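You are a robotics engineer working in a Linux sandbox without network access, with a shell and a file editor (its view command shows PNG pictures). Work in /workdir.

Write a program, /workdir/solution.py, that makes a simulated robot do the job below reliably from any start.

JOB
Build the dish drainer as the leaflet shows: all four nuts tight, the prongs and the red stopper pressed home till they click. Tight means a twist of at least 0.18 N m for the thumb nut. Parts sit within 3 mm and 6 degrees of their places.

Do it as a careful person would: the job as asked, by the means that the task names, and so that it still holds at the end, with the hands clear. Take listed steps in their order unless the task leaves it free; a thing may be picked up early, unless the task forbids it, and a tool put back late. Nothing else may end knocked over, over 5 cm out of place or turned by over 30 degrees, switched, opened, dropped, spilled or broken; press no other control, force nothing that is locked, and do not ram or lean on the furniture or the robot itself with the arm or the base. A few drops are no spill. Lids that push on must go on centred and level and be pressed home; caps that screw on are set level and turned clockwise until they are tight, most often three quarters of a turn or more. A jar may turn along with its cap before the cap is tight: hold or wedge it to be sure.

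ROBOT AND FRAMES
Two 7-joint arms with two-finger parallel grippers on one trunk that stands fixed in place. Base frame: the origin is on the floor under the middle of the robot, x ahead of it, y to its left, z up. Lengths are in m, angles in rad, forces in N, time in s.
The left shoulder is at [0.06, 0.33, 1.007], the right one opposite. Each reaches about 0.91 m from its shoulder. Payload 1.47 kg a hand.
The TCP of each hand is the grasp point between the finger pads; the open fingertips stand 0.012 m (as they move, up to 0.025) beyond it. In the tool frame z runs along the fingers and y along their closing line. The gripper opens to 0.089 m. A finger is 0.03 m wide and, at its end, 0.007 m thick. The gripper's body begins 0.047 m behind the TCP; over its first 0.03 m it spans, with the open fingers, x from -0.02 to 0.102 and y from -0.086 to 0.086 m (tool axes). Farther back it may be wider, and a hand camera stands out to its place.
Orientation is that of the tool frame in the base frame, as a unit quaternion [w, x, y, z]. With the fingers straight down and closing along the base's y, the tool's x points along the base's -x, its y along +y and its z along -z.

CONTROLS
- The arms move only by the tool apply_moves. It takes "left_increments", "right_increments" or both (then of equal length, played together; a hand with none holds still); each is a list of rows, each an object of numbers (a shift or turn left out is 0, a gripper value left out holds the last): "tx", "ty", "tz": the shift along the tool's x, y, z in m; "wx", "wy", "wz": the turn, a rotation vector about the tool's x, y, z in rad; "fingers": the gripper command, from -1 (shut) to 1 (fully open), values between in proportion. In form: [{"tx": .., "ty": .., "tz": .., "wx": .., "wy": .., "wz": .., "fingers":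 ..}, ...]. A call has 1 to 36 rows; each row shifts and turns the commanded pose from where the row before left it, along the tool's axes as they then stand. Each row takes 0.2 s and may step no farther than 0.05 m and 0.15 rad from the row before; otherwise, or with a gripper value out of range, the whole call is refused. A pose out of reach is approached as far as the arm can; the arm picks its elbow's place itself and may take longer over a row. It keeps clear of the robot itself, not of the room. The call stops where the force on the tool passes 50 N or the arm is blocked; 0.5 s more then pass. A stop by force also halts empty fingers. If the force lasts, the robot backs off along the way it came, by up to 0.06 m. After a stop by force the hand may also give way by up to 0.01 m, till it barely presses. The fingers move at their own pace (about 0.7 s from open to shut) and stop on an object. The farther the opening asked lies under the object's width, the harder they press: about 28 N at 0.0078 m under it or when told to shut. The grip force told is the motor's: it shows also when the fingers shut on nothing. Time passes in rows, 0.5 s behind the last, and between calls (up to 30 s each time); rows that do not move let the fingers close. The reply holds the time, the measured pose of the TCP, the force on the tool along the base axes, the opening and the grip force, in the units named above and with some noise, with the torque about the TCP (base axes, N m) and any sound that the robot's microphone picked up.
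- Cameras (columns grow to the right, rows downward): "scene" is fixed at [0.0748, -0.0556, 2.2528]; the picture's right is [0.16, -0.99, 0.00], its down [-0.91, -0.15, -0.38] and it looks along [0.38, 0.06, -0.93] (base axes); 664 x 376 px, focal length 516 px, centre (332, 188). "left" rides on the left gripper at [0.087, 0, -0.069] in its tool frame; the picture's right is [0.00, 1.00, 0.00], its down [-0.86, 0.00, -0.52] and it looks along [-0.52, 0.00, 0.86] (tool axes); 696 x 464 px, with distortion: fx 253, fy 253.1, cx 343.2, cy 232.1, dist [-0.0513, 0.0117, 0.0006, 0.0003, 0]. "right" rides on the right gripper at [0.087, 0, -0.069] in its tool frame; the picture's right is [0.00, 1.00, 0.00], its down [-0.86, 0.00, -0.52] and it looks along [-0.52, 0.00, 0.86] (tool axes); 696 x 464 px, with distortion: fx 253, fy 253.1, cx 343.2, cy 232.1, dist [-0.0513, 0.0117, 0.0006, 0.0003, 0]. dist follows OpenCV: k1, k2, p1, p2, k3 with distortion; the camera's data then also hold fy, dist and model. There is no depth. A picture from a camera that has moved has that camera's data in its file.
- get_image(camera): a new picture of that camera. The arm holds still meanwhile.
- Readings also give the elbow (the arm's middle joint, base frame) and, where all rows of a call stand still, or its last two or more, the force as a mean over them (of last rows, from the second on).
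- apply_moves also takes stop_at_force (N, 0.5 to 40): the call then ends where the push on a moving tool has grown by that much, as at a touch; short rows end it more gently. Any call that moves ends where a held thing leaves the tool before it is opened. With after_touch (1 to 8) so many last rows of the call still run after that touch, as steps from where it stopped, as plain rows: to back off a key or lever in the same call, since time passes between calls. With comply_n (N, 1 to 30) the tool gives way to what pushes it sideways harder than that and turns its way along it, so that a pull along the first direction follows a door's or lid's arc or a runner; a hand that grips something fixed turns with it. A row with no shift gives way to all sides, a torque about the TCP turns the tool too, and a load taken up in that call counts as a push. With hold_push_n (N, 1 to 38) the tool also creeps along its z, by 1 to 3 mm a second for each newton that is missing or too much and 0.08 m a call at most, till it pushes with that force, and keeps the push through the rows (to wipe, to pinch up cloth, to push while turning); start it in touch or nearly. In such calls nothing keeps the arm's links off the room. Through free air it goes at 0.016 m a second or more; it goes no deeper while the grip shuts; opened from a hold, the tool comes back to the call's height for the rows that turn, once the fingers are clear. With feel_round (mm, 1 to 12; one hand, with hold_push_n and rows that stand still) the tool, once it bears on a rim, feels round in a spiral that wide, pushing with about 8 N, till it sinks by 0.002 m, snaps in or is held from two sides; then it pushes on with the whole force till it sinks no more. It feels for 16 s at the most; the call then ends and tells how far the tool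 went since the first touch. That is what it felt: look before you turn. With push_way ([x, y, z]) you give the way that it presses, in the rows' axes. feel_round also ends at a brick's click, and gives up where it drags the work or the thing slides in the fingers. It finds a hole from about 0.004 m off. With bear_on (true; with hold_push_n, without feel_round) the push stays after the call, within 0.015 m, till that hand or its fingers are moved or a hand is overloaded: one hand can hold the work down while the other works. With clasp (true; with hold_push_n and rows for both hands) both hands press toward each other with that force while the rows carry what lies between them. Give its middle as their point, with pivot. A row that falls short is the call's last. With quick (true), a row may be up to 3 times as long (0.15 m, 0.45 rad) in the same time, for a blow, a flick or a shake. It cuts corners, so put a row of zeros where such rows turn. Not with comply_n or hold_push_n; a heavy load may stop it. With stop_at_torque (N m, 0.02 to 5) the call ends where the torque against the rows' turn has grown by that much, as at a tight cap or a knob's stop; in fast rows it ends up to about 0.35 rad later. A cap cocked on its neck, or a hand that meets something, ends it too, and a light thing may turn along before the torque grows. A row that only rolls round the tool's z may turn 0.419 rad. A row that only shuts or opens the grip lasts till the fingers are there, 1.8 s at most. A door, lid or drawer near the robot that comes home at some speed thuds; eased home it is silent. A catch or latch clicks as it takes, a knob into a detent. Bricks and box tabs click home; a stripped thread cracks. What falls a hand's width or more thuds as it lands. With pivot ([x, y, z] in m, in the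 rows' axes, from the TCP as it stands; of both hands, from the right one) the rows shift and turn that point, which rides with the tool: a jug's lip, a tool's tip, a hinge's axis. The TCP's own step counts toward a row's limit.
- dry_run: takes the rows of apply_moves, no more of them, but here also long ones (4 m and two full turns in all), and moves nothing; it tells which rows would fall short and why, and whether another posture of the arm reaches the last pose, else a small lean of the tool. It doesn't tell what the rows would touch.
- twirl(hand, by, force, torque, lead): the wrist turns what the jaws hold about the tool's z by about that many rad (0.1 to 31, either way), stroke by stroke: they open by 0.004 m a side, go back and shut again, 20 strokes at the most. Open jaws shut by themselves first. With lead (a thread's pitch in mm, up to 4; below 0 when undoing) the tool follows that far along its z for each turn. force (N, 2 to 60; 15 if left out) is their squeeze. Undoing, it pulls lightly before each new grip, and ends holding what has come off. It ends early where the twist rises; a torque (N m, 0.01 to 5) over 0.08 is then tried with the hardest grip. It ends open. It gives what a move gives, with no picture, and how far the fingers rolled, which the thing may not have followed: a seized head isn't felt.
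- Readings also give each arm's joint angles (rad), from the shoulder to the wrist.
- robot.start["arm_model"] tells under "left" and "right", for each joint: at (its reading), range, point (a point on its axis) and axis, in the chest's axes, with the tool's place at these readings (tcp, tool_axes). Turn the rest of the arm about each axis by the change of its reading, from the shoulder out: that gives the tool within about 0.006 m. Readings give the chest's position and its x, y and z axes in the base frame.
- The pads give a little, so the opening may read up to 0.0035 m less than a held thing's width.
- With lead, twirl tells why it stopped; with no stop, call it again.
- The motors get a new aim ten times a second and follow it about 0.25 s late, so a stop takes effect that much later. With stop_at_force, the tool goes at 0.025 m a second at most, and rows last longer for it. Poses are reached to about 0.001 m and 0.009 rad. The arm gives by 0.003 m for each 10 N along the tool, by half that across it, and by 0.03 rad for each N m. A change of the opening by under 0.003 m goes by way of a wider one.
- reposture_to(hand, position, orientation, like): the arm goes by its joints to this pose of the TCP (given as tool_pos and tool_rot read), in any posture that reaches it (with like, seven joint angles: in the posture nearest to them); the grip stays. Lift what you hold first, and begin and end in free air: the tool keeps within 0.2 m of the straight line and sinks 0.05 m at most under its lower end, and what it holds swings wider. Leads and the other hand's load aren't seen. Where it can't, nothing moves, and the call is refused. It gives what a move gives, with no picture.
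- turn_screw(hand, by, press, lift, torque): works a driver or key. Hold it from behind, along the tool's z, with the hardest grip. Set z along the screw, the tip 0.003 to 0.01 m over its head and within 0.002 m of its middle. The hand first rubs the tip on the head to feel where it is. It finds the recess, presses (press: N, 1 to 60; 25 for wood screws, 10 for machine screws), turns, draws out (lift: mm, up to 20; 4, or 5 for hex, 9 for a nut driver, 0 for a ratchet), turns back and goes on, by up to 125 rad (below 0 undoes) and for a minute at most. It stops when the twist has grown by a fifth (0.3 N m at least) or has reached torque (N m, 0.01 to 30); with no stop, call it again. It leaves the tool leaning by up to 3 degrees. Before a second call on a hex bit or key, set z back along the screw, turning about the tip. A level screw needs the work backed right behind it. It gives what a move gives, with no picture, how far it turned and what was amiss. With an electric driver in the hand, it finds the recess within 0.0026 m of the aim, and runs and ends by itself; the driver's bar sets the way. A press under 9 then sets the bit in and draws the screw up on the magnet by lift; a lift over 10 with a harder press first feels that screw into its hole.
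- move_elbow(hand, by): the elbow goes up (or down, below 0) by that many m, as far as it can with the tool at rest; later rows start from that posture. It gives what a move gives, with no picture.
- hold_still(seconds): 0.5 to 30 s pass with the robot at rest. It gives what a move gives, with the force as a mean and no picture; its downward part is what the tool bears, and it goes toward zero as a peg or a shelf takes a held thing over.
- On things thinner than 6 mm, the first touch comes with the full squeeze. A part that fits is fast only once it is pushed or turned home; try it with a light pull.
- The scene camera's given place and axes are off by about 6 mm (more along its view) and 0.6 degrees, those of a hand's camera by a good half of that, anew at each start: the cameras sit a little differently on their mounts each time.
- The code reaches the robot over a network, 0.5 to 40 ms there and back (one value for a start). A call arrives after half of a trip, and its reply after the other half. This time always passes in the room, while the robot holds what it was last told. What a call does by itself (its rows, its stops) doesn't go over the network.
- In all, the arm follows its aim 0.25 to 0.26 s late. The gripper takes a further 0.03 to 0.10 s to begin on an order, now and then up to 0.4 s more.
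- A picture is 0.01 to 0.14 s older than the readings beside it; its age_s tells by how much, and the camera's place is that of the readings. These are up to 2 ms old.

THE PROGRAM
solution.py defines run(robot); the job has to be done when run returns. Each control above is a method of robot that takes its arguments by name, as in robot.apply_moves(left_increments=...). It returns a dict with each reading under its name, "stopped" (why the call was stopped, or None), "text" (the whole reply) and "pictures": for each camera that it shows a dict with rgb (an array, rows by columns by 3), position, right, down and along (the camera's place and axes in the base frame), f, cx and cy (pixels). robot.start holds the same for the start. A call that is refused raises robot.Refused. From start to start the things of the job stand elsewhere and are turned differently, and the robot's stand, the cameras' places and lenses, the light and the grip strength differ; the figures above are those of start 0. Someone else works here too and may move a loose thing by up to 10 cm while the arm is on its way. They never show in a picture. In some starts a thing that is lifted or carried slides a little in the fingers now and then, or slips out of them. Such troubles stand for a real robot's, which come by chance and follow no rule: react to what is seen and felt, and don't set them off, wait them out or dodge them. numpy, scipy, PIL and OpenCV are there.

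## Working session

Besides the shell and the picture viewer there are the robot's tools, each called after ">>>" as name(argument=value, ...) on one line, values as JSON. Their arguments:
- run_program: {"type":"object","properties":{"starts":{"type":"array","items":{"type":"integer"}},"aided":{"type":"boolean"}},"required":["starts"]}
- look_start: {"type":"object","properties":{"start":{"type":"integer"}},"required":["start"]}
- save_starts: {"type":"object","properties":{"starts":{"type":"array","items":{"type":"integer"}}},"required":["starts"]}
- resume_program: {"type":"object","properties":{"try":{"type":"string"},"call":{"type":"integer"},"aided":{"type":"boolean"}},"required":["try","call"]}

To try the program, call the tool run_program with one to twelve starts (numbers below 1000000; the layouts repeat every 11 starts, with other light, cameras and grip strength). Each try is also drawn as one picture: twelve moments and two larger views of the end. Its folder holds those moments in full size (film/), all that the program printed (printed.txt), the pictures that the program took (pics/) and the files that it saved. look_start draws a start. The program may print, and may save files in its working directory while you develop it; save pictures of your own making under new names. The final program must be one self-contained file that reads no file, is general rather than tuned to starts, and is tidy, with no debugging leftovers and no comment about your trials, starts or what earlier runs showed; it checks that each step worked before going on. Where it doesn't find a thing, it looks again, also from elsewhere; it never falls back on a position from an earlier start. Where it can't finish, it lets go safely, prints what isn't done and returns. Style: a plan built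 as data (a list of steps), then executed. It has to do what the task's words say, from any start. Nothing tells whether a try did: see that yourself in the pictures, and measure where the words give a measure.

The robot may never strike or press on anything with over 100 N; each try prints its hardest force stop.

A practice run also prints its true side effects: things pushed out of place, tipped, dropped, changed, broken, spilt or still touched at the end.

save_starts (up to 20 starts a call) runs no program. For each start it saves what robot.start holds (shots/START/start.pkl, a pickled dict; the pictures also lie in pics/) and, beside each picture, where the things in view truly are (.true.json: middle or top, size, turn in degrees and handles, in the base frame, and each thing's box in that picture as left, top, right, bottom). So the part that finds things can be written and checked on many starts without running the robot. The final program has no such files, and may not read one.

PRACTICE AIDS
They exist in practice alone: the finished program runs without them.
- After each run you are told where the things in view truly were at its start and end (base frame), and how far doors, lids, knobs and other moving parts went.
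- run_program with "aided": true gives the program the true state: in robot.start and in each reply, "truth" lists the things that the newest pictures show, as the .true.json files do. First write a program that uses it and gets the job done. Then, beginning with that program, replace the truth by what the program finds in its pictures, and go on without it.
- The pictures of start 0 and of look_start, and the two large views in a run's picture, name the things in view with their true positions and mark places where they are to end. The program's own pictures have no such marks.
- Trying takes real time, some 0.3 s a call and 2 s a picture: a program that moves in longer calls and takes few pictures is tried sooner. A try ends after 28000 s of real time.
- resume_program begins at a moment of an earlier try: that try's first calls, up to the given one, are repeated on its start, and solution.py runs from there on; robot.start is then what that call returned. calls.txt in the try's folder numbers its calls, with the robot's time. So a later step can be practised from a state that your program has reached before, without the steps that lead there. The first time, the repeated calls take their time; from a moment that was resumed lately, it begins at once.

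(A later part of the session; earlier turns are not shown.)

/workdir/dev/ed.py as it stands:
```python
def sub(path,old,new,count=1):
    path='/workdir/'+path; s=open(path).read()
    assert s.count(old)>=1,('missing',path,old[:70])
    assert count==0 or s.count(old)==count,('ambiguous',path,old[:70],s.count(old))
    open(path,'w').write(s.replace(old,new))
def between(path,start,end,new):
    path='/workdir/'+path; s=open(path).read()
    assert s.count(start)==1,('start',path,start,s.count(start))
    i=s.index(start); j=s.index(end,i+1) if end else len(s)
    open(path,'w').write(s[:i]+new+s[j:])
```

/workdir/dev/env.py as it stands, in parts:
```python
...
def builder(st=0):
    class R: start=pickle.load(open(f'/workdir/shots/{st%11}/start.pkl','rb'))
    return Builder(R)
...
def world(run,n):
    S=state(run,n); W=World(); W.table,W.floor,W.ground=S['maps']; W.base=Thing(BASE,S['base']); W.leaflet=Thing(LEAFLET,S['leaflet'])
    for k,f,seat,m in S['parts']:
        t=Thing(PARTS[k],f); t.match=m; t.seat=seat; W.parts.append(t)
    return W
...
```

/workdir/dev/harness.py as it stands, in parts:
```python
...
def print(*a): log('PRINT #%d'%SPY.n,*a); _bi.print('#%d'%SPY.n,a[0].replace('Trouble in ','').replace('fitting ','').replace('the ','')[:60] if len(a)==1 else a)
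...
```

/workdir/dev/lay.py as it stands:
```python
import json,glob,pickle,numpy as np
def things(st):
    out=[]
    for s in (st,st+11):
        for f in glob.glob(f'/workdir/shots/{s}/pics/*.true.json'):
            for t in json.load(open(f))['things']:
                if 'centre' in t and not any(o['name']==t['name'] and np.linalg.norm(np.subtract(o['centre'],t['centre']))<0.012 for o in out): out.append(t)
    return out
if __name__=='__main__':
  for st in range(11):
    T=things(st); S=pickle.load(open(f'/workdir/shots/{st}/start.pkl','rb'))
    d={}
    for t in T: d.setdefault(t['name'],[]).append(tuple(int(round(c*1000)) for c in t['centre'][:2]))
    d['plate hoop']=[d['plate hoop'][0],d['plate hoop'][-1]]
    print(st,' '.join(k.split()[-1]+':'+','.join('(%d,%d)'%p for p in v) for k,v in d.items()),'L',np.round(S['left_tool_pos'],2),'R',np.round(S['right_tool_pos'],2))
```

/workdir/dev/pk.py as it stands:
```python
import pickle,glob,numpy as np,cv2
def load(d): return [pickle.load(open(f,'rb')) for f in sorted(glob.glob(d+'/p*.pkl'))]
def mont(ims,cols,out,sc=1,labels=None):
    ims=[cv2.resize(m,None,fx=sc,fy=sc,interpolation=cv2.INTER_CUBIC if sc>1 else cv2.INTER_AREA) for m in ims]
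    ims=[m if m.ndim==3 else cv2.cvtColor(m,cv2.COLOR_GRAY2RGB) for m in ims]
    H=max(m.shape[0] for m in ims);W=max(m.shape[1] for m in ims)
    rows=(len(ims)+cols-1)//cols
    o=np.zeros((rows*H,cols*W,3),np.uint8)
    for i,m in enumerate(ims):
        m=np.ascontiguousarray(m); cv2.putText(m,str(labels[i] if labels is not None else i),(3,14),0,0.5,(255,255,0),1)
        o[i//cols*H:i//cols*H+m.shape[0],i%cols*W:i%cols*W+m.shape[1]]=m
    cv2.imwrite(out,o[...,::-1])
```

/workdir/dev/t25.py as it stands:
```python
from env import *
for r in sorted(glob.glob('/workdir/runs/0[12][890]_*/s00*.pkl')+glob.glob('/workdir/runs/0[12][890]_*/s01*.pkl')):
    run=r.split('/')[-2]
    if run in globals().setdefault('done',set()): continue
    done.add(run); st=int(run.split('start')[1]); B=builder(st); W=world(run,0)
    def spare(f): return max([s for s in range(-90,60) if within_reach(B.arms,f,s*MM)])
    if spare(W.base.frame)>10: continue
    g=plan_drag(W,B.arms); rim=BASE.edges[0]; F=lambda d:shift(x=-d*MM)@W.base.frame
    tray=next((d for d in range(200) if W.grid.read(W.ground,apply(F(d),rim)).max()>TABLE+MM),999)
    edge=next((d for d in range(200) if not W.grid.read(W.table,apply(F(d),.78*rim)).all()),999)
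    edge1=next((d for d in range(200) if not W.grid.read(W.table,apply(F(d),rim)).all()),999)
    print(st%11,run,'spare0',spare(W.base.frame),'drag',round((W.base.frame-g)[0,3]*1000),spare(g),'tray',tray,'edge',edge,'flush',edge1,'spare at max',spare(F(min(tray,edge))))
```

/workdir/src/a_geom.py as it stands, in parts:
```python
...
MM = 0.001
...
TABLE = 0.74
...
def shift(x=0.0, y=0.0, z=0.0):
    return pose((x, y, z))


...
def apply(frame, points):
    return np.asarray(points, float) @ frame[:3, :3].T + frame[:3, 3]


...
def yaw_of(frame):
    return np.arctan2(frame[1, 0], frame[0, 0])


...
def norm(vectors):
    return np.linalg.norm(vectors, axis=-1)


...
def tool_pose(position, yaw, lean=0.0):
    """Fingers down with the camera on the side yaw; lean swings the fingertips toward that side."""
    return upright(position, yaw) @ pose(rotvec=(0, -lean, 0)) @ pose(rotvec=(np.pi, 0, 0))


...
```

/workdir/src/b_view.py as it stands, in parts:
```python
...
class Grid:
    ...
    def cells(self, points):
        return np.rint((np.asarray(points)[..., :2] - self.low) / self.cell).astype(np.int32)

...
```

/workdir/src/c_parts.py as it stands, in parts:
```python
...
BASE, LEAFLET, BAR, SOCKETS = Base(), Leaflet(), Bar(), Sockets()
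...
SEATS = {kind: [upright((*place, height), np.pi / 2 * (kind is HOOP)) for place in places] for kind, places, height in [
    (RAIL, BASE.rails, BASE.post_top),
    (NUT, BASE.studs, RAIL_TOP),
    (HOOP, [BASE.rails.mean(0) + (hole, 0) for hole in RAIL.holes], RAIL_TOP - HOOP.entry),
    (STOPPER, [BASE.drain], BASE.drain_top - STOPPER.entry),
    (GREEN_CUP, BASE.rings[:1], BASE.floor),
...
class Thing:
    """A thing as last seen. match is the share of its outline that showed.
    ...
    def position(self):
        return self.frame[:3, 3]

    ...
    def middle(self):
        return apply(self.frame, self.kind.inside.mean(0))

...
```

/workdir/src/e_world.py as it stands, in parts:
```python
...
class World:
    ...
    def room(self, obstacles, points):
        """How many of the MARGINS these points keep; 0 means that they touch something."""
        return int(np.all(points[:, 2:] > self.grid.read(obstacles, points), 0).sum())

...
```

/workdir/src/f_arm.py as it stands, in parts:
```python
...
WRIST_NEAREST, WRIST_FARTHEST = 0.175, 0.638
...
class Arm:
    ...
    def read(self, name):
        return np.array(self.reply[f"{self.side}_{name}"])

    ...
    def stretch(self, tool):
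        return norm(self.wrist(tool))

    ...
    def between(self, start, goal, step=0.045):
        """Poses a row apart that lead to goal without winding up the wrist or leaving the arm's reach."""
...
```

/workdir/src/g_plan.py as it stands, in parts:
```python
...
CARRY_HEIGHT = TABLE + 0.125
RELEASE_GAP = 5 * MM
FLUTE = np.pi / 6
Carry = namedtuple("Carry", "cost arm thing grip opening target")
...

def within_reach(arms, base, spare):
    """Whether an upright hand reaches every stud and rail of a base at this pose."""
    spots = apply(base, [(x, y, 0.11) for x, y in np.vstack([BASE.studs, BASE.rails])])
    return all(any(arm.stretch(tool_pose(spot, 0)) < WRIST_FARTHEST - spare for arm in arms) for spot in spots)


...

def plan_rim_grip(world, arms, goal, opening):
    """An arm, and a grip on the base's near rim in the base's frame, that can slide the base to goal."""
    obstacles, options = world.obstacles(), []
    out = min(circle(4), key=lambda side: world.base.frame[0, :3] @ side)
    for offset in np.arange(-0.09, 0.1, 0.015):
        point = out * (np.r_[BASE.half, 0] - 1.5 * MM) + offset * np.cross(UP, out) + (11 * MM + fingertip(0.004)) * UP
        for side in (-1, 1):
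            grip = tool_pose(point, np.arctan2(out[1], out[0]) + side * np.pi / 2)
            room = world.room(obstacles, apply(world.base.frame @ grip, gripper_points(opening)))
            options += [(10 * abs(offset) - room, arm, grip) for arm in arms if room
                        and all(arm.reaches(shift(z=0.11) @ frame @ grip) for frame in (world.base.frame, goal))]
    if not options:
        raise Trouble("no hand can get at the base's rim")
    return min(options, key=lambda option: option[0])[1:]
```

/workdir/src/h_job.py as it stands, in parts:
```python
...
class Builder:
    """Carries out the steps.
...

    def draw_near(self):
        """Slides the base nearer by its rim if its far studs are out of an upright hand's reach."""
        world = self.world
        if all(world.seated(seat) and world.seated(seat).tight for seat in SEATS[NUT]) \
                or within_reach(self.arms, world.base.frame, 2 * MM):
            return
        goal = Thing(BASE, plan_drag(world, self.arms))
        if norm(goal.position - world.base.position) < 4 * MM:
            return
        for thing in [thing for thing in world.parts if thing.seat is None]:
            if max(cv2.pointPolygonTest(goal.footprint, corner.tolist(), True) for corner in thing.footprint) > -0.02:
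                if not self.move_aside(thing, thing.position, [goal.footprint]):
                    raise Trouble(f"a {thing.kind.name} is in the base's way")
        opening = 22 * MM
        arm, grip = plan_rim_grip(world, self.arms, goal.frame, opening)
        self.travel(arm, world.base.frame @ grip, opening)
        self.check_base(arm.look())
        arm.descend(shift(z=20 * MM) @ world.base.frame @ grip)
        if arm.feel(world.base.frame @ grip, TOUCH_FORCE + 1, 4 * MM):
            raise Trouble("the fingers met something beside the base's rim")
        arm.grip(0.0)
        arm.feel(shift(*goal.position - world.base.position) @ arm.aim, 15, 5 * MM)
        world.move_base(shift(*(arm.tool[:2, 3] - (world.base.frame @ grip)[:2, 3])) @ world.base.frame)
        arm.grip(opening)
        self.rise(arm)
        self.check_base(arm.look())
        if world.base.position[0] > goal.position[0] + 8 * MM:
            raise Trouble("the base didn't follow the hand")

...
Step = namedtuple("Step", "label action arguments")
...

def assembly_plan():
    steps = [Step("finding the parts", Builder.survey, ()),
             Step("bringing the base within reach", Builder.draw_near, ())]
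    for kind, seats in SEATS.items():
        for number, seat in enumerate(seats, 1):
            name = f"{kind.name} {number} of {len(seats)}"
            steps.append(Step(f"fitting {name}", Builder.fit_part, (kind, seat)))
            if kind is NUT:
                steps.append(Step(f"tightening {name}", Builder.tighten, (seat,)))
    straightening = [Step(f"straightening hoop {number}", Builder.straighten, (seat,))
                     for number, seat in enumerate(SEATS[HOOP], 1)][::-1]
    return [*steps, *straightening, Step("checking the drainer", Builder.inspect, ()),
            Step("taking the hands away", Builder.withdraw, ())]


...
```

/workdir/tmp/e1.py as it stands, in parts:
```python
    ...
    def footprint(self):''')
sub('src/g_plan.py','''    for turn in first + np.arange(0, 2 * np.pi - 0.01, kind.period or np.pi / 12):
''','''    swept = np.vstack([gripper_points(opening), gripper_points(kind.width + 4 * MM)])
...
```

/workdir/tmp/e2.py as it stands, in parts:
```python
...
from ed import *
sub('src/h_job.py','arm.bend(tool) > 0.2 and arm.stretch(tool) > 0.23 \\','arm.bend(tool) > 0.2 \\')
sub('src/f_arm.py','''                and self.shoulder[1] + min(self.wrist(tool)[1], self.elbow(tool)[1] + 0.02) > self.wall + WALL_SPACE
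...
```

```bash
cd /workdir/dev; timeout 500 python t25.py 2>&1 | tail -30; cat env.py; cat fake.py | head -90
```

```text
0 018_start176 spare0 -38 drag 45 2 tray 999 edge 48 flush 9 spare at max 5
1 018_start177 spare0 -64 drag 80 10 tray 999 edge 155 flush 128 spare at max 59
4 018_start180 spare0 -48 drag 60 7 tray 999 edge 139 flush 113 spare at max 59
6 018_start182 spare0 -26 drag 40 9 tray 999 edge 136 flush 108 spare at max 59
9 018_start185 spare0 -64 drag 80 7 tray 999 edge 130 flush 101 spare at max 51
10 018_start186 spare0 -22 drag 35 9 tray 999 edge 151 flush 125 spare at max 59
0 018_start187 spare0 -38 drag 45 2 tray 999 edge 49 flush 11 spare at max 5
1 019_start188 spare0 -63 drag 75 6 tray 999 edge 155 flush 128 spare at max 59
4 019_start191 spare0 -48 drag 60 7 tray 999 edge 139 flush 113 spare at max 59
6 019_start193 spare0 -26 drag 40 10 tray 999 edge 138 flush 110 spare at max 59
9 019_start196 spare0 -65 drag 80 7 tray 999 edge 129 flush 101 spare at max 50
10 019_start197 spare0 -23 drag 35 9 tray 999 edge 152 flush 125 spare at max 59
0 019_start198 spare0 -38 drag 45 1 tray 999 edge 48 flush 9 spare at max 4
0 020_start132 spare0 -38 drag 45 2 tray 999 edge 47 flush 9 spare at max 4
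1 020_start199 spare0 -63 drag 75 6 tray 999 edge 155 flush 128 spare at max 59
4 020_start202 spare0 -48 drag 60 7 tray 999 edge 139 flush 113 spare at max 59
6 020_start204 spare0 -26 drag 40 9 tray 999 edge 140 flush 112 spare at max 59
9 020_start207 spare0 -64 drag 80 7 tray 999 edge 127 flush 99 spare at max 48
10 020_start208 spare0 -23 drag 35 9 tray 999 edge 151 flush 125 spare at max 59
import glob,json,os,sys,time,pickle
sys.path.insert(0,'/workdir/dev')
from pk import mont
for _f in sorted(glob.glob('/workdir/src/*.py')): exec(compile(open(_f).read(),_f,'exec'))
np.set_printoptions(precision=2,suppress=True,linewidth=200)
def picture(f):
    p=json.load(open(f[:-4]+'.json')); p['rgb']=cv2.imread(f)[...,::-1].copy(); return p
def survey_views(st,cams=None):
    if cams is None:
        cams={}
        for h in('left','right'):
            c=Camera(); c.mount,c.balance=pickle.load(open('/workdir/dev/cal9.pkl','rb'))[st,h]; cams[h]=c
    return {h:[View(picture(f),cams[h],0.0887) for f in sorted(glob.glob(f'/workdir/runs/009_start{st}/pics/*_{h}.png'))[1:]] for h in cams}
def draw(v,things,sc=1,crop=None,half=60):
    m=cv2.resize(np.clip(v.rgb*1.25,0,255).astype(np.uint8),None,fx=sc,fy=sc,interpolation=cv2.INTER_CUBIC)
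    for t in things:
        for ch,P,N in t.kind.outlines(v,t.frame):
            uv=v.project(P); f,s,ok=find_edges(v.rgb@np.float32(ch),v.clear(),uv,N,2)
            for (a,b),g,o in zip((uv+.5)*sc-.5,(s>6)&(abs(f)<1),ok):
                if o: cv2.circle(m,(int(round(a)),int(round(b))),int(sc>=2),(0,255,0) if g else (255,0,255),-1)
    if crop is not None:
        c=v.project(np.array(crop))*sc; m=cv2.getRectSubPix(m,(int(2*half*sc),)*2,(float(round(c[0]))+.5,float(round(c[1]))+.5))
    return m
import lay
def true_base(st):
    t=[t for t in lay.things(st%11) if t['name']=='drainer base'][0]; return upright([*t['centre'][:2],TABLE],np.radians(t['yaw']))
def run_views(run,n=8):
    cams={h:Camera() for h in('left','right')}
    fs=[f for f in sorted(glob.glob(f'/workdir/runs/{run}/pics/*.png'),key=lambda f:int(os.path.basename(f).split('_')[0])) if 'scene' not in f and '/000_' not in f][:n]
    vs=[View(picture(f),cams['left' if 'left' in f else 'right'],0.0887) for f in fs]
    for c in cams.values(): balance_colours(c,[v for v in vs[:8] if v.camera is c])
    return vs,list(cams.values())
def builder(st=0):
    class R: start=pickle.load(open(f'/workdir/shots/{st%11}/start.pkl','rb'))
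    return Builder(R)
import re
@lru_cache(None)
def logpics(run):
    ns=[int(m.group(1)) for m in re.finditer(r'#(\d+) pic',open(f'/workdir/runs/{run}/log.txt').read())]
    fs=[f for f in sorted(glob.glob(f'/workdir/runs/{run}/pics/*.png'),key=lambda f:int(os.path.basename(f).split('_')[0])) if '/000_' not in f]
    if len(fs)>len(ns): fs=fs[-len(ns):]
    return dict(zip(ns,fs))
def state(run,n):
    fs=sorted(glob.glob(f'/workdir/runs/{run}/s[0-9]*.pkl'))
    S=pickle.load(open(([f for f in fs if int(f[-8:-4])<=n] or fs[:1])[-1],'rb'))
    if S['maps'] is None: S['maps']=pickle.load(open(fs[0],'rb'))['maps']
    return S
def logview(run,n):
    f=logpics(run)[n]; S=state(run,n); side='left' if 'left' in f else 'right'
    c=Camera(); c.mount,c.balance=S['cams'][side=='right']
    w=88.7
    for m in re.finditer(r'#(\d+) %s \w+ .* w ([\d.]+) '%side[0],open(f'/workdir/runs/{run}/log.txt').read()):
        if int(m.group(1))<n: w=float(m.group(2))
    return View(picture(f),c,w/1000)
def world(run,n):
    S=state(run,n); W=World(); W.table,W.floor,W.ground=S['maps']; W.base=Thing(BASE,S['base']); W.leaflet=Thing(LEAFLET,S['leaflet'])
    for k,f,seat,m in S['parts']:
        t=Thing(PARTS[k],f); t.match=m; t.seat=seat; W.parts.append(t)
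    return W
def nums(s): return np.array([float(x) for x in re.findall(r'-?\d+\.?\d*',s)])
def inhands(run,name):
    L=open(f'/workdir/runs/{run}/log.txt').read().split('\n'); out=[]
    for i,l in enumerate(L):
        if l.startswith('  inhand '+name):
            n=int(re.search(r'#(\d+) pic',' '.join(L[i-6:i][::-1])).group(1)); v=logview(run,n); k=[p for p in PARTS if p.name==name][0]
            e=nums(l); p=nums(L[i-1])[-3:]*MM
            out.append((n,v,p+v.tool[:3,:3]@e[:3]*MM,e[3],p))
    return out
from env import *
class Fake:
    class Refused(Exception): pass
    def __init__(s,st):
        s.start=S=pickle.load(open(f'/workdir/shots/{st}/start.pkl','rb')); s.q={h:np.array(S[h+'_joint angles']) for h in('left','right')}; s.rec=[]; s.tag=''; s.dev=[]
        s.aim={h:s.fk(h,s.q[h])[2] for h in s.q}; s.start=dict(S,**s.reply())
    def fk(s,h,q):
        M=s.start['arm_model'][h]; c=s.start['chest position']; P=np.add(M['point'],c); T0=np.eye(4); T0[:3,:3]=Rotation.from_matrix(np.array(M['tool_axes']).T).as_matrix(); T0[:3,3]=np.add(M['tcp'],c)
        T=np.eye(4); pts=[];ax=[]
        for p,a,d in zip(P,unit(np.array(M['axis'])),q-np.array(M['at'])):
            R=pose(p,a*d); R[:3,3]-=R[:3,:3]@p; T=T@R; pts.append(T[:3,:3]@p+T[:3,3]); ax.append(T[:3,:3]@a)
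        return np.array(pts),np.array(ax),T@T0
    def ik(s,h,q,goal,n=3,like=None):
        for _ in range(n):
            pts,ax,T=s.fk(h,q); J=np.c_[np.cross(ax,T[:3,3]-pts),ax].T; Ji=np.linalg.pinv(J)
            q=q+Ji@difference(goal,T)+(0 if like is None else 0.3*(np.eye(7)-Ji@J)@(like-q))
        return q
    def reply(s):
        r=dict(stopped=None,text='')
        for h in s.q: r.update({h+'_tool_pos':s.aim[h][:3,3],h+'_tool_rot':np.roll(Rotation.from_matrix(s.aim[h][:3,:3]).as_quat(),1),h+'_width':0.04,h+'_joint angles':s.q[h].copy()})
        return r
    def apply_moves(s,**k):
        h='left' if 'left_increments' in k else 'right'
        for row in k[h+'_increments']:
            v=[row.get(a,0) for a in('tx','ty','tz','wx','wy','wz')]; s.aim[h]=s.aim[h]@pose(v[:3],v[3:]); s.q[h]=s.ik(h,s.q[h],s.aim[h])
            s.rec.append((h,s.tag,s.q[h],s.fk(h,s.q[h])[0],s.aim[h][:3,3]))
        return s.reply()
    def reposture_to(s,hand,position,orientation,like):
        q0=s.q[hand]; s.q[hand]=s.ik(hand,s.ik(hand,q0,s.aim[hand],15,np.array(like)),s.aim[hand]); s.dev.append(norm(s.fk(hand,(q0+s.q[hand])/2)[2][:3,3]-s.aim[hand][:3,3])); return s.reply()

def simbuilder(run):
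    st=int(run.split('start')[1])%11; R=Fake(st); B=Builder(R); B.world=W=world(run,0); W.base.match=1; B.gather=W.loose
    for t in W.parts:
        if t.kind in (STOPPER,NUT) and not (st==6 and t.kind is STOPPER): t.frame=upright((*t.middle[:2],W.floor_at(t.middle)))
    Arm.look=lambda s:None
    for arm in B.arms:
        arm.unwind(); arm.untwist(); arm.wall=W.wall
    B.out=[]
    def visit(a,tool): B.travel(a,tool); a.go(tool); B.rise(a)
    def pick(c):
        R.tag=c.thing.kind.name; visit(c.arm,c.thing.frame@c.grip); B.load=c.thing; B.hold=inverse(c.grip); l=10*np.arcsin((c.target@c.grip)[2,0])
        B.out.append('%s%s%.0f'%(c.thing.kind.name[0],c.arm.side[0].upper(),c.cost)+('/%.0f'%l if abs(l)>.1 else ''))
    def down(a,p,aside=True):
        visit(a,p@inverse(B.hold)); B.load.frame=shift(z=-.004*aside)@p; B.load=None
        if aside: B.out.append('>%d,%d'%tuple(p[:2,3]*100))
    B.pick_up=pick; B.set_down=down; B.visit=visit
    return R,B
def report(R,B):
    W=B.world; rr=[r for r in R.rec if r[0]=='right']; w=min(rr,key=lambda r:r[3][3:,1].min()); Q=np.abs([r[2] for r in R.rec])
    near=.002*W.table.any(0).argmax()
    def gap(r,n=99):
        P=np.vstack([np.linspace(a,b,8) for a,b in zip(r[3][3:],np.vstack([r[3][4:],r[4]]))]); return norm(P-np.c_[np.clip(P[:,0],near-.4,near+.08),0*P[:,0]+W.wall+.07,np.minimum(P[:,2],1.21)])[:n].min()
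    g=min(rr[12:],key=gap)
    g0=g; g=min(rr[12:],key=lambda r:gap(r,1))
    B.worst=(W.wall,near,(g[3][3]*1000).round(),(g[3][4]*1000).round(),(g[3][6]*1000).round(),(g[4]*1000).round(),g[2].round(1))
    return 'gap %.2f %s wrist %.2f'%(gap(g,1),g[1],gap(g0)),'qmax',Q.max(0)[[0,2,4,6]].round(1),'j6 %.2f'%Q[:,5].min()
```

```bash
cd /workdir; ls runs/024_start209 runs/024_start209/film | head -40; wc -l runs/024_start209/calls.txt; python - <<'E'
import json,glob
for s in range(11):
    f=sorted(glob.glob(f'/workdir/shots/{s}/pics/*scene*.true.json'))
    if not f: print(s,'none'); continue
    d=json.load(open(f[0]))
    items=d if isinstance(d,list) else d.get('things',d)
    if isinstance(items,dict): items=[dict(name=k,**v) if isinstance(v,dict) else {'name':k} for k,v in items.items()]
    for it in items:
        if 'base' in str(it.get('name')) or 'table' in str(it.get('name')): print(s,{k:v for k,v in it.items() if k not in('box',)})
E
```

```text
runs/024_start209:
calls.txt
film
film.png
pics
printed.txt
solution.py

runs/024_start209/film:
00_0s.png
01_37s.png
02_80s.png
03_118s.png
04_219s.png
05_307s.png
06_470s.png
07_648s.png
08_801s.png
09_936s.png
10_1155s.png
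11_1327s.png
919 runs/024_start209/calls.txt
0 {'name': 'drainer base', 'centre': [0.584, -0.036, 0.764], 'size': [0.34, 0.24, 0.049], 'yaw': -177.0, 'tilt': 0, 'foot_top_z': [0.74, 0.789]}
1 {'name': 'drainer base', 'centre': [0.699, -0.097, 0.764], 'size': [0.34, 0.24, 0.049], 'yaw': -89.0, 'tilt': 0, 'foot_top_z': [0.74, 0.789]}
2 {'name': 'drainer base', 'centre': [0.535, 0.057, 0.764], 'size': [0.34, 0.24, 0.049], 'yaw': -93.0, 'tilt': 0, 'foot_top_z': [0.74, 0.789]}
3 {'name': 'drainer base', 'centre': [0.484, -0.002, 0.764], 'size': [0.34, 0.24, 0.049], 'yaw': 6.0, 'tilt': 0, 'foot_top_z': [0.74, 0.789]}
4 {'name': 'drainer base', 'centre': [0.682, 0.02, 0.764], 'size': [0.34, 0.24, 0.049], 'yaw': -90.0, 'tilt': 0, 'foot_top_z': [0.74, 0.789]}
5 {'name': 'drainer base', 'centre': [0.562, 0.059, 0.764], 'size': [0.34, 0.24, 0.049], 'yaw': -87.0, 'tilt': 0, 'foot_top_z': [0.74, 0.789]}
6 {'name': 'drainer base', 'centre': [0.635, -0.038, 0.764], 'size': [0.34, 0.24, 0.049], 'yaw': -87.0, 'tilt': 0, 'foot_top_z': [0.74, 0.789]}
7 {'name': 'drainer base', 'centre': [0.448, 0.062, 0.764], 'size': [0.34, 0.24, 0.049], 'yaw': -89.0, 'tilt': 0, 'foot_top_z': [0.74, 0.789]}
8 {'name': 'drainer base', 'centre': [0.593, 0.051, 0.764], 'size': [0.34, 0.24, 0.049], 'yaw': -89.0, 'tilt': 0, 'foot_top_z': [0.74, 0.789]}
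9 {'name': 'drainer base', 'centre': [0.678, 0.055, 0.764], 'size': [0.34, 0.24, 0.049], 'yaw': -87.0, 'tilt': 0, 'foot_top_z': [0.74, 0.789]}
10 {'name': 'drainer base', 'centre': [0.647, 0.001, 0.764], 'size': [0.34, 0.24, 0.049], 'yaw': -89.0, 'tilt': 0, 'foot_top_z': [0.74, 0.789]}
```

View /workdir/start0/pics/000_scene.png

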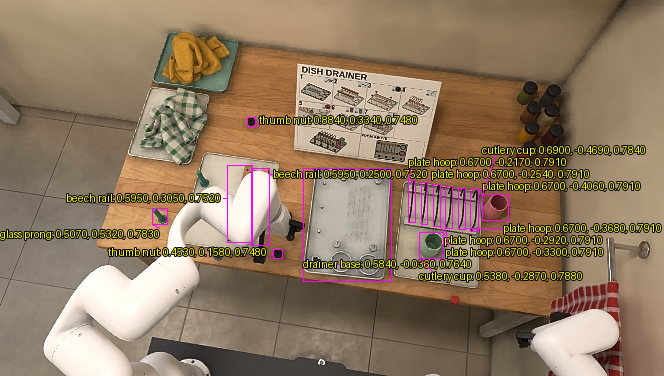

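```bash
cd /workdir; head -5 runs/024_start209/calls.txt | cut -c1-250; grep -n "stop_at_force[\"':= ]*15" runs/024_start209/calls.txt | cut -c1-200; cat dev/lay.py; cd dev; python - <<'E'
import lay
for t in lay.things(0): print(t['name'],t['centre'],t['size'],t['yaw'])
E
```

```text
1 1.1 s apply_moves
2 2.9 s apply_moves
3 7.2 s apply_moves
4 8.3 s apply_moves
5 10.0 s apply_moves
import json,glob,pickle,numpy as np
def things(st):
    out=[]
    for s in (st,st+11):
        for f in glob.glob(f'/workdir/shots/{s}/pics/*.true.json'):
            for t in json.load(open(f))['things']:
                if 'centre' in t and not any(o['name']==t['name'] and np.linalg.norm(np.subtract(o['centre'],t['centre']))<0.012 for o in out): out.append(t)
    return out
if __name__=='__main__':
  for st in range(11):
    T=things(st); S=pickle.load(open(f'/workdir/shots/{st}/start.pkl','rb'))
    d={}
    for t in T: d.setdefault(t['name'],[]).append(tuple(int(round(c*1000)) for c in t['centre'][:2]))
    d['plate hoop']=[d['plate hoop'][0],d['plate hoop'][-1]]
    print(st,' '.join(k.split()[-1]+':'+','.join('(%d,%d)'%p for p in v) for k,v in d.items()),'L',np.round(S['left_tool_pos'],2),'R',np.round(S['right_tool_pos'],2))
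drainer base [0.584, -0.036, 0.764] [0.34, 0.24, 0.049] -177.0
beech rail [0.595, 0.25, 0.752] [0.25, 0.022, 0.016] 0.0
beech rail [0.595, 0.305, 0.752] [0.25, 0.022, 0.016] 0.0
plate hoop [0.67, -0.217, 0.791] [0.005, 0.117, 0.088] -90.0
plate hoop [0.67, -0.254, 0.791] [0.005, 0.117, 0.088] -90.0
plate hoop [0.67, -0.292, 0.791] [0.005, 0.117, 0.088] -90.0
plate hoop [0.67, -0.33, 0.791] [0.005, 0.117, 0.088] -90.0
plate hoop [0.67, -0.368, 0.791] [0.005, 0.117, 0.088] -90.0
plate hoop [0.67, -0.406, 0.791] [0.005, 0.117, 0.088] -90.0
cutlery cup [0.538, -0.287, 0.788] [0.054, 0.054, 0.088] -19.0
cutlery cup [0.69, -0.469, 0.784] [0.054, 0.054, 0.088] 4.0
thumb nut [0.575, 0.15, 0.748] [0.027, 0.027, 0.016] -174.0
thumb nut [0.884, 0.334, 0.748] [0.027, 0.027, 0.016] 58.0
thumb nut [0.513, 0.131, 0.748] [0.027, 0.027, 0.016] -117.0
thumb nut [0.453, 0.158, 0.748] [0.027, 0.027, 0.016] 57.0
glass prong [0.507, 0.532, 0.783] [0.028, 0.028, 0.087] 154.0
```

```bash
cd /workdir/dev; cat > t29.py <<'E'
from env import *
for st in range(176,187):
    run='018_start%d'%st; W=world(run,0); B=builder(st)
    ys=W.grid.cells(W.base.position)[1]; edge=.002*W.table[ys].argmax()
    d=sorted([(round(min(norm(t.middle-a.shoulder) for a in B.arms),3),t.kind.name,tuple((t.middle[:2]*1000).round().astype(int).tolist())) for t in W.parts])[::-1]
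    print(st%11,'edge %.3f base %.3f %.3f yaw %d'%(edge,*W.base.position[:2],np.degrees(yaw_of(W.base.frame))),'leaf',W.leaflet.position[:2],'wall %.2f'%W.wall,[(float(a),b,c) for a,b,c in d[:3]])
E
python t29.py; grep -n "stop_at_force.*15" ../runs/020_start132/log.txt | head -3 | cut -c1-260; grep -n " 15" ../runs/020_start132/log.txt | head -5 | cut -c1-260; sed -n 1,80p harness.py
```

```text
0 edge 0.402 base 0.584 -0.036 yaw -177 leaf [ 0.81 -0.04] wall -0.68 [(0.864, 'nut', (884, 333)), (0.68, 'pink cup', (690, -470)), (0.651, 'hoop', (670, -216))]
1 edge 0.450 base 0.699 -0.098 yaw -88 leaf [0.87 0.01] wall -0.78 [(0.816, 'nut', (834, 335)), (0.812, 'prong', (818, 134)), (0.804, 'green cup', (784, -605))]
2 edge 0.352 base 0.534 0.057 yaw -92 leaf [0.78 0.09] wall -0.63 [(0.825, 'pink cup', (854, -268)), (0.794, 'nut', (803, 437)), (0.726, 'nut', (738, 289))]
3 edge 0.302 base 0.484 -0.001 yaw 6 leaf [ 0.73 -0.02] wall -0.73 [(0.75, 'prong', (776, 278)), (0.659, 'nut', (663, 397)), (0.607, 'prong', (628, 301))]
4 edge 0.448 base 0.682 0.021 yaw -90 leaf [ 0.86 -0.03] wall -0.68 [(0.818, 'prong', (849, 318)), (0.697, 'hoop', (720, -215)), (0.692, 'hoop', (720, -253))]
5 edge 0.354 base 0.562 0.059 yaw -87 leaf [0.78 0.07] wall -0.63 [(0.754, 'nut', (768, 347)), (0.745, 'prong', (764, 437)), (0.703, 'stopper', (714, -294))]
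6 edge 0.402 base 0.635 -0.038 yaw -87 leaf [0.84 0.01] wall -0.72 [(0.791, 'nut', (808, 346)), (0.766, 'stopper', (767, -477)), (0.681, 'prong', (706, 362))]
7 edge 0.206 base 0.448 0.063 yaw -88 leaf [0.62 0.03] wall -0.63 [(0.674, 'nut', (674, 435)), (0.529, 'green cup', (530, -442)), (0.483, 'hoop', (470, -164))]
8 edge 0.356 base 0.594 0.051 yaw -89 leaf [ 0.78 -0.01] wall -0.63 [(0.725, 'prong', (744, 435)), (0.644, 'nut', (597, 575)), (0.616, 'hoop', (621, -165))]
9 edge 0.450 base 0.679 0.054 yaw -86 leaf [0.87 0.01] wall -0.63 [(0.708, 'hoop', (724, -180)), (0.7, 'hoop', (723, -218)), (0.695, 'hoop', (723, -256))]
10 edge 0.402 base 0.647 0.001 yaw -89 leaf [0.82 0.07] wall -0.68 [(0.848, 'stopper', (862, -240)), (0.81, 'prong', (841, 325)), (0.675, 'nut', (678, 427))]
136:   #115 l apply 9 t 187.9 [369.   16.  776.1] F [3.8, -0.2, -1.1] Tz 0.31 w 3.9 24.3 j [ 1.  -0.2  0.1  2.4] {'stop_at_force': 15}  
8:   #6 l apply 4 t 15.0 [ 378.4  359.6 1069.1] F [-0.7, 0.6, -0.3] Tz 0.01 w 88.4 0.0 j [-0.1 -0.   0.  -0.1]   
123:  spot nut [883.1 333.8 740. ] T0 s0.57 m0.89 [512.1 131.3 740. ] T0 s0.65 m0.80 [453.  157.7 740. ] T0 s0.67 m0.78 [575.1 149.9 740. ] T0 s0.63 m0.67
130:   #110 l apply 7 t 178.5 [411.   15.  889.4] F [-0.3, -0.4, 0.6] Tz 0.0 w 21.8 0.0 j [ 0.9 -0.1  0.   2.4]   
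133:   #112 l apply 10 t 182.9 [412.6  15.9 795.7] F [-0.4, -0.3, -0.4] Tz 0.02 w 21.8 0.0 j [ 0.9 -0.2  0.1  2.3] {'stop_at_force': 8}  
134:   #113 l apply 6 t 184.6 [411.9  15.7 775.9] F [0.4, 0.6, -0.4] Tz 0.01 w 21.8 0.1 j [ 0.9 -0.2  0.1  2.3] {'stop_at_force': 5}  

# ---- dev harness
import time as _time, traceback as _tb, pickle as _pk
np.set_printoptions(precision=1,suppress=True,linewidth=220)
_LOG=open('log.txt','w'); _T0=_time.time()
import builtins as _bi
def log(*a): _bi.print(*a,file=_LOG,flush=True)
class _Spy:
    def __init__(s,r): s.r=r; s.start=r.start; s.Refused=r.Refused; s.n=0; s.truth=r.start.get('truth')
    def __getattr__(s,name):
        f=getattr(s.r,name)
        def g(**k):
            try: r=f(**k)
            except s.r.Refused as e:
                log('   REFUSED',name,e); raise
            s.n+=1
            if r.get('truth'): s.truth=r['truth']
            if name=='get_image': log('   #%d pic'%s.n,k['camera']); r['pictures'][k['camera']]['n']=s.n; return r
            if name=='dry_run': return r
            side=k.get('hand') or ('left' if 'left_increments' in k else 'right')
            ex={a:v for a,v in r.items() if not a.startswith(('left_','right_','chest','stop')) and a not in('text','time','truth','pictures') and 'allow' not in a}
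            o={a:v for a,v in k.items() if 'incre' not in a and a!='hand'}
            log('   #%d'%s.n,side[0],name[:5],len(k.get(side+'_increments',())),'t',r['time'],np.array(r[side+'_tool_pos'])*1000,'F',r[side+'_force'],'Tz',r[side+'_wrist_torque'][2],'w %.1f'%(r[side+'_width']*1000),r[side+'_finger_force'],'j',np.array(r[side+'_joint angles'])[[0,2,4,6]],o or '',('STOP '+r['stopped'][:110]) if r['stopped'] else '',ex or '')
            return r
        return g
_run=run
def run(robot):
    global SPY
    SPY=_Spy(robot)
    try: _run(SPY)
    except Exception: log(_tb.format_exc()); print('CRASH',_tb.format_exc()[-300:])
    log('real',_time.time()-_T0)

def print(*a): log('PRINT #%d'%SPY.n,*a); _bi.print('#%d'%SPY.n,a[0].replace('Trouble in ','').replace('fitting ','').replace('the ','')[:60] if len(a)==1 else a)
import sys as _sys
_fit=fit
def _draw(v,t,hid):
    m=cv2.resize(np.clip(v.rgb*1.25,0,255).astype(np.uint8),None,fx=2,fy=2,interpolation=cv2.INTER_CUBIC); c=v.clear(hid)
    for ch,P,N in t.kind.outlines(v,t.frame):
        uv=v.project(P); f,s,ok=find_edges(v.rgb@np.float32(ch),c,uv,N,2)
        for (a,b),g,o in zip((uv+.5)*2-.5,(s>6)&(abs(f)<1),ok):
            if o: cv2.circle(m,(int(round(a)),int(round(b))),1,(0,255,0) if g else (255,0,255),-1)
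    cv2.imwrite('d%04d_%s.jpg'%(SPY.n,t.kind.name[:4].strip()),m[...,::-1])
def fit(thing,views,*a,**k):
    f0=thing.frame.copy(); r=_fit(thing,views,*a,**k); who=_sys._getframe(1).f_code.co_name
    if who not in ('spot','<listcomp>','<genexpr>','shows_seated'):
        ref=views[0].tool if 'load' in who else np.eye(4)
        log('  fit',who,thing.kind.name,'m%.2f'%thing.match,difference(inverse(ref)@thing.frame,inverse(ref)@f0)*1000,thing.position*1000)
        if len(views)==1 and thing.match<0.7 and who!='shows_seated': _draw(views[0],thing,())
    return r
def _wrap(cls,name,after=None):
    f=getattr(cls,name)
    def g(self,*a,**k):
        n0=SPY.n
        if cls is Builder and not after: log('>',name,*[(x.thing.kind.name,x.arm.side,x.thing.position*1000,'cost %.1f lean %.2f'%(x.cost,np.arcsin(x.grip[2,0]))) if isinstance(x,Carry) else x.name for x in a if isinstance(x,(Carry,Kind))])
        r=f(self,*a,**k)
        if after and (cls is World or SPY.n>n0): after(self,r,*a)
        return r
    setattr(cls,name,g)
def _state(B,r,*a):
    W=B.world
    if SPY.truth: log('  truth',[(t['name'][-5:],(apply(inverse(W.base.frame),t['centre'])*1000).round().astype(int).tolist(),round(t['yaw']-np.degrees(yaw_of(W.base.frame))),t['tilt']) for t in SPY.truth if 'centre' in t and a and norm(apply(inverse(W.base.frame),t['centre'])[:2]-a[-1][:2,3])<0.012])
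    _pk.dump(dict(maps=(W.table,W.floor,W.ground) if not a else None,base=W.base.frame,leaflet=W.leaflet.frame,parts=[(PARTS.index(t.kind),t.frame,t.seat,t.match) for t in W.parts],cams=[(x.camera.mount,x.camera.balance) for x in B.arms],busy=B.busy and B.busy.side),open('s%04d.pkl'%SPY.n,'wb'))
for _n in ('survey','draw_near','fit_part','tighten','straighten'): _wrap(Builder,_n,_state)
for _n in ('pick_up','set_down','insert','recover','look_around','look_over_table'): _wrap(Builder,_n)
_wrap(World,'spot',lambda W,r,kind,*a: log('  spot',kind.name,*['%s T%d s%.2f m%.2f'%(t.position*1000,np.degrees(tilt_of(t.frame)),t.score,t.match) for t in r]))

_NAMES={'rail':'rail','hoop':'hoop','nut':'nut','green cup':'cup','pink cup':'cup','prong':'prong','stopper':'stopper'}
def _inhand(B,r,arm,*a):
    t=B.load; c=apply(t.frame,[0,0,t.kind.height/2])
    ts=[x for x in SPY.truth or [] if _NAMES[t.kind.name] in x['name'] and 'centre' in x and norm(c-x['centre'])<0.05]
    if ts: log('  inhand',t.kind.name,'err(tool)',(np.array(ts[0]['centre'])-c)@arm.tool[:3,:3]*1000,'tilt',ts[0]['tilt'],'est %.1f'%np.degrees(tilt_of(t.frame)))
_cl=Builder.check_load
def _g(B,arm,*a):
    h=B.hold
    try: _cl(B,arm,*a)
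    finally:
        d=difference(B.hold,h)*1000
        if norm(d[:3])>2.5 or norm(d[3:])>40: log('  SLIDE',B.load.kind.name,d)
        _inhand(B,0,arm)
```

```bash
cd /workdir; for r in 020_start132 019_start198 018_start176 020_start199; do echo $r; grep -n -B2 -A5 "stop_at_force': 15" runs/$r/log.txt | cut -c1-200; done; sed -n 80,140p dev/harness.py; ls src; cat dev/mkresume.py; cat dev/goon.py
```

```text
020_start132
134-   #113 l apply 6 t 184.6 [411.9  15.7 775.9] F [0.4, 0.6, -0.4] Tz 0.01 w 21.8 0.1 j [ 0.9 -0.2  0.1  2.3] {'stop_at_force': 5}  
135-   #114 l apply 1 t 185.6 [412.6  15.9 776.1] F [3.1, -0.4, -0.4] Tz -0.11 w 3.9 24.3 j [ 0.9 -0.2  0.1  2.3]   
136:   #115 l apply 9 t 187.9 [369.   16.  776.1] F [3.8, -0.2, -1.1] Tz 0.31 w 3.9 24.3 j [ 1.  -0.2  0.1  2.4] {'stop_at_force': 15}  
137-   #116 l apply 1 t 188.8 [367.   15.8 776.4] F [0.5, 0.0, 0.4] Tz 0.0 w 21.9 0.2 j [ 1.  -0.2  0.1  2.4]   
138-   #117 l apply 4 t 190.1 [366.6  15.4 887.7] F [-0.4, -0.1, -0.8] Tz 0.0 w 21.9 0.1 j [ 1.  -0.2 -0.   2.4]   
139-   #118 pic left
140-  fit check_base base m0.78 [ 0.1  3.1  0.   0.   0.  19.9] [540.5 -32.1 740. ]
141-  fit check_base base m0.84 [ 0.2  3.  -0.6  0.9 -0.1 20.3] [540.6 -32.2 739.4]
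019_start198
90-   #69 l apply 6 t 126.3 [413.9  15.8 775.4] F [-0.8, -0.4, -0.6] Tz -0.02 w 22.4 0.0 j [ 0.8 -0.   0.   2.3] {'stop_at_force': 5}  
91-   #70 l apply 1 t 127.4 [413.6  15.9 775.3] F [-0.7, -0.4, 0.5] Tz 0.04 w 3.9 25.7 j [ 0.8 -0.   0.   2.3]   
92:   #71 l apply 10 t 130.0 [371.6  16.2 775.4] F [3.9, 0.3, 1.0] Tz 0.31 w 3.9 26.3 j [ 0.8 -0.   0.   2.4] {'stop_at_force': 15}  
93-   #72 l apply 1 t 131.3 [371.5  16.3 775.4] F [0.5, -0.5, 0.3] Tz 0.0 w 22.4 0.0 j [ 0.8 -0.   0.   2.4]   
94-   #73 l apply 4 t 132.7 [370.1  15.6 889.9] F [0.8, 0.2, 0.2] Tz 0.0 w 22.4 0.1 j [ 0.8 -0.  -0.   2.4]   
95-   #74 pic left
96-  fit check_base base m0.91 [ 1.1  2.3  0.   0.   0.  14.1] [544. -33. 740.]
97-  truth []
018_start176
91-   #70 l apply 6 t 133.3 [413.8  14.1 775.4] F [0.2, -0.7, -0.4] Tz 0.03 w 21.4 0.0 j [ 0.9 -0.2  0.1  2.3] {'stop_at_force': 5}  
92-   #71 l apply 1 t 134.2 [413.4  14.1 775.5] F [-0.3, 0.2, 0.1] Tz 0.07 w 4.1 26.4 j [ 0.9 -0.2  0.1  2.3]   
93:   #72 l apply 10 t 136.8 [370.4  14.6 775.4] F [2.9, 1.0, 1.7] Tz 0.42 w 4.1 26.7 j [ 1.  -0.2  0.1  2.4] {'stop_at_force': 15}  
94-   #73 l apply 1 t 137.7 [367.6  13.7 775.3] F [-0.7, -0.1, 0.5] Tz 0.0 w 22.2 0.1 j [ 1.  -0.2  0.1  2.3]   
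95-   #74 l apply 4 t 139.2 [367.5  14.6 889.9] F [0.3, -0.2, -0.6] Tz 0.0 w 22.2 0.1 j [ 1.  -0.2 -0.   2.4]   
96-   #75 pic left
97-  fit check_base base m0.78 [ 1.2  4.   0.   0.   0.  13.1] [542.8 -33.1 740. ]
98-  truth []
020_start199
159-   #134 l apply 6 t 214.8 [577.4 -26.1 775.4] F [0.7, -0.4, 0.3] Tz -0.01 w 21.2 0.1 j [ 0.5  0.2 -0.2  2.3] {'stop_at_force': 5}  
160-   #135 l apply 1 t 215.9 [578.5 -26.4 775.5] F [3.2, -1.0, 0.1] Tz 0.1 w 4.0 21.4 j [ 0.5  0.2 -0.2  2.3]   
161:   #136 l apply 17 t 219.8 [502.8 -23.7 776.2] F [3.9, 1.9, 1.7] Tz 0.4 w 4.0 21.9 j [ 0.5  0.2 -0.2  2.4] {'stop_at_force': 15}  
162-   #137 l apply 1 t 221.2 [502.7 -23.7 776.2] F [0.2, -0.6, 0.0] Tz -0.02 w 22.2 0.1 j [ 0.5  0.2 -0.2  2.4]   
163-   #138 l apply 4 t 222.5 [498.6 -26.3 888.7] F [0.2, 0.5, 0.2] Tz 0.02 w 22.2 0.1 j [ 0.5  0.3 -0.1  2.3]   
164-   #139 pic left
165-  fit check_base base m0.69 [ 1.1  3.3  0.   0.   0.  21.4] [623.7 -93.2 740. ]
166-  fit check_base base m0.96 [ 0.9  4.8  0.3  0.7  3.  21.7] [623.6 -91.7 740.3]
        _inhand(B,0,arm)
Builder.check_load=_g

def _truths(B):
    W=B.world
    return [(t['name'][-4:].strip(),(apply(inverse(W.base.frame),t['centre'])*1000).round().astype(int).tolist(),t['tilt']) for t in SPY.truth or [] if 'centre' in t]
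_wrap(Builder,'inspect',lambda B,r: log('  FINAL',_truths(B)))
_wrap(Builder,'recover',lambda B,r: (log('  SEEN',[(t['name'][-4:],t['centre'],t['tilt']) for t in SPY.truth or [] if 'centre' in t and t['tilt']>4]),B.world.leaflet and _state(B,r)))
_ss=shows_seated
def shows_seated(t,v):
    r=_ss(t,v); s=_fit(Thing(t.kind,t.frame@t.slant),[v],SEAT_SPREAD*0.1)
    log('  seated',t.kind.name,r,'m%.2f'%s.match,difference(t.slant,pose())*1000); return r
a_geom.py
b_view.py
c_parts.py
d_vision.py
e_world.py
f_arm.py
g_plan.py
h_job.py
import sys,glob,pickle,base64,zlib
run,call=sys.argv[1],int(sys.argv[2])
fs=sorted(glob.glob(f'/workdir/runs/{run}/s[0-9]*.pkl'))
S=pickle.load(open([f for f in fs if int(f[-8:-4])<=call][-1],'rb'))
if S['maps'] is None: S['maps']=[pickle.load(open(f,'rb')) for f in fs[:2]][0]['maps']
print('\n_STATE=%r\n_FIRST=%d'%(base64.b64encode(zlib.compress(pickle.dumps(S))).decode(),call))
print('''
def restore(robot):
    import base64,zlib
    S=_pk.loads(zlib.decompress(base64.b64decode(_STATE))); robot.n=_FIRST
    B=Builder(robot); W=B.world
    W.table,W.floor,W.ground=S['maps']; W.base=Thing(BASE,S['base']); W.leaflet=Thing(LEAFLET,S['leaflet'])
    plan=assembly_plan(); seats=[s.arguments[-1] for s in plan if s.arguments]
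    for k,f,seat,m in S['parts']:
        t=Thing(PARTS[k],f); t.match=m; t.seat=None if seat is None else min(seats,key=lambda s:norm(s[:3,3]-seat[:3,3])); W.parts.append(t)
    for a,(m,b) in zip(B.arms,S['cams']):
        a.camera.mount,a.camera.balance=m,b
        if a.side==S['busy']: B.busy=a
    return B,plan
''')

def _run(robot):
    B=Builder(robot); bad=0
    for step in assembly_plan():
        for n in range(4):
            try:
                step.action(B,*step.arguments); break
            except Trouble as trouble:
                print(f"#{robot.n} {step.label}: {trouble}")
                if 'no loose' in str(trouble) or 'no nut' in str(trouble): n=3; break
                try: B.recover()
                except Trouble as t: print('recover',t); B.recover()
        if n==3:
            print('Not done',step.label); bad+=1
            if 'rail' in step.label or 'finding' in step.label or bad>3: return
    B.withdraw()
    robot.get_image(camera='scene'); W=B.world
    log('  FINAL',[(t['name'][-4:],(apply(inverse(W.base.frame),t['centre'])*1000).round().astype(int).tolist(),t['tilt']) for t in SPY.truth or [] if 'centre' in t])
```

```bash
cd /workdir/dev; python - <<'E'
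from ed import *
between('src/g_plan.py','def within_reach(','def plan_rim_grip','''def within_reach(arms, base, seats):
    """Whether an upright hand reaches these seats of a base at this pose, with a little to spare."""
    tools = [tool_pose(apply(base, (*seat[:2, 3], 0.11)), 0) for seat in seats]
    return all(any(arm.stretch(tool) < WRIST_FARTHEST - REACH_RESERVE for arm in arms) for tool in tools)


def plan_slide(world, arms, seats, support):
    """Where the base has to stand to have these seats within reach, as far as there is room.

    It overhangs the table no more than that needs, and keeps the share support of its near half on it."""
    rim = BASE.edges[0]
    farther = [shift(x=5 * MM * step) @ world.base.frame for step in range(25)]
    frame = max(farther, key=lambda frame: world.grid.read(world.table, apply(frame, rim)).all())
    while not within_reach(arms, frame, seats):
        nearer = shift(x=-5 * MM) @ frame
        if world.grid.read(world.ground, apply(nearer, rim)).max() > TABLE + 1 * MM \\
                or not world.grid.read(world.table, apply(nearer, support * rim)).all():
            break
        frame = nearer
    return frame


''')
sub('src/g_plan.py','RELEASE_GAP = 5 * MM\n','RELEASE_GAP, REACH_RESERVE = 5 * MM, 9 * MM\n')
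between('src/h_job.py','    def draw_near(self):','        for thing in [thing for thing in world.parts if thing.seat is None]:','''    def slide_base(self, seats, support):
        """Slides the base by its rim to where an upright hand reaches these seats."""
        world = self.world
        if all(thing and (thing.tight or thing.kind is not NUT) for thing in map(world.seated, seats)):
            return
        goal = Thing(BASE, plan_slide(world, self.arms, seats, support))
        if norm(goal.position - world.base.position) < 7 * MM:
            return
''')
sub('src/h_job.py','if world.base.position[0] > goal.position[0] + 8 * MM:','if abs(world.base.position[0] - goal.position[0]) > 8 * MM:')
between('src/h_job.py','def assembly_plan():','        for number, seat in enumerate(seats, 1):','''def assembly_plan():
    steps = [Step("finding the parts", Builder.survey, ()),
             Step("bringing the base within reach", Builder.slide_base, (SEATS[RAIL] + SEATS[NUT], 0.45))]
    for kind, seats in SEATS.items():
        if kind is HOOP:
            steps.append(Step("sliding the base back from the table's edge", Builder.slide_base, (seats, 0.8)))
''')
sub('dev/harness.py',"'draw_near'","'slide_base'")
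E
cd ..; tail -c 200 src/e_world.py | cat -A | tail -3; head -c 200 src/f_arm.py | cat -A | head -3; head -c 100 src/g_plan.py | cat -A; tail -c 60 src/f_arm.py | cat -A
```

```text
                    missing -= 1$
                elif lost:$
                    min(lost, key=lambda thing: norm(thing.position - new.position)).adopt(new)$
# ---------------------------------------------------------------------------- arms$
$
UPPER_ARM, FOREARM, FOREARM_KINK = 0.298, 0.351, 0.22$
# ---------------------------------------------------------------------------- choosing grips and wars": float(np.clip(2 * opening / FULLY_OPEN - 1, -1, 1))}$
$
$
```

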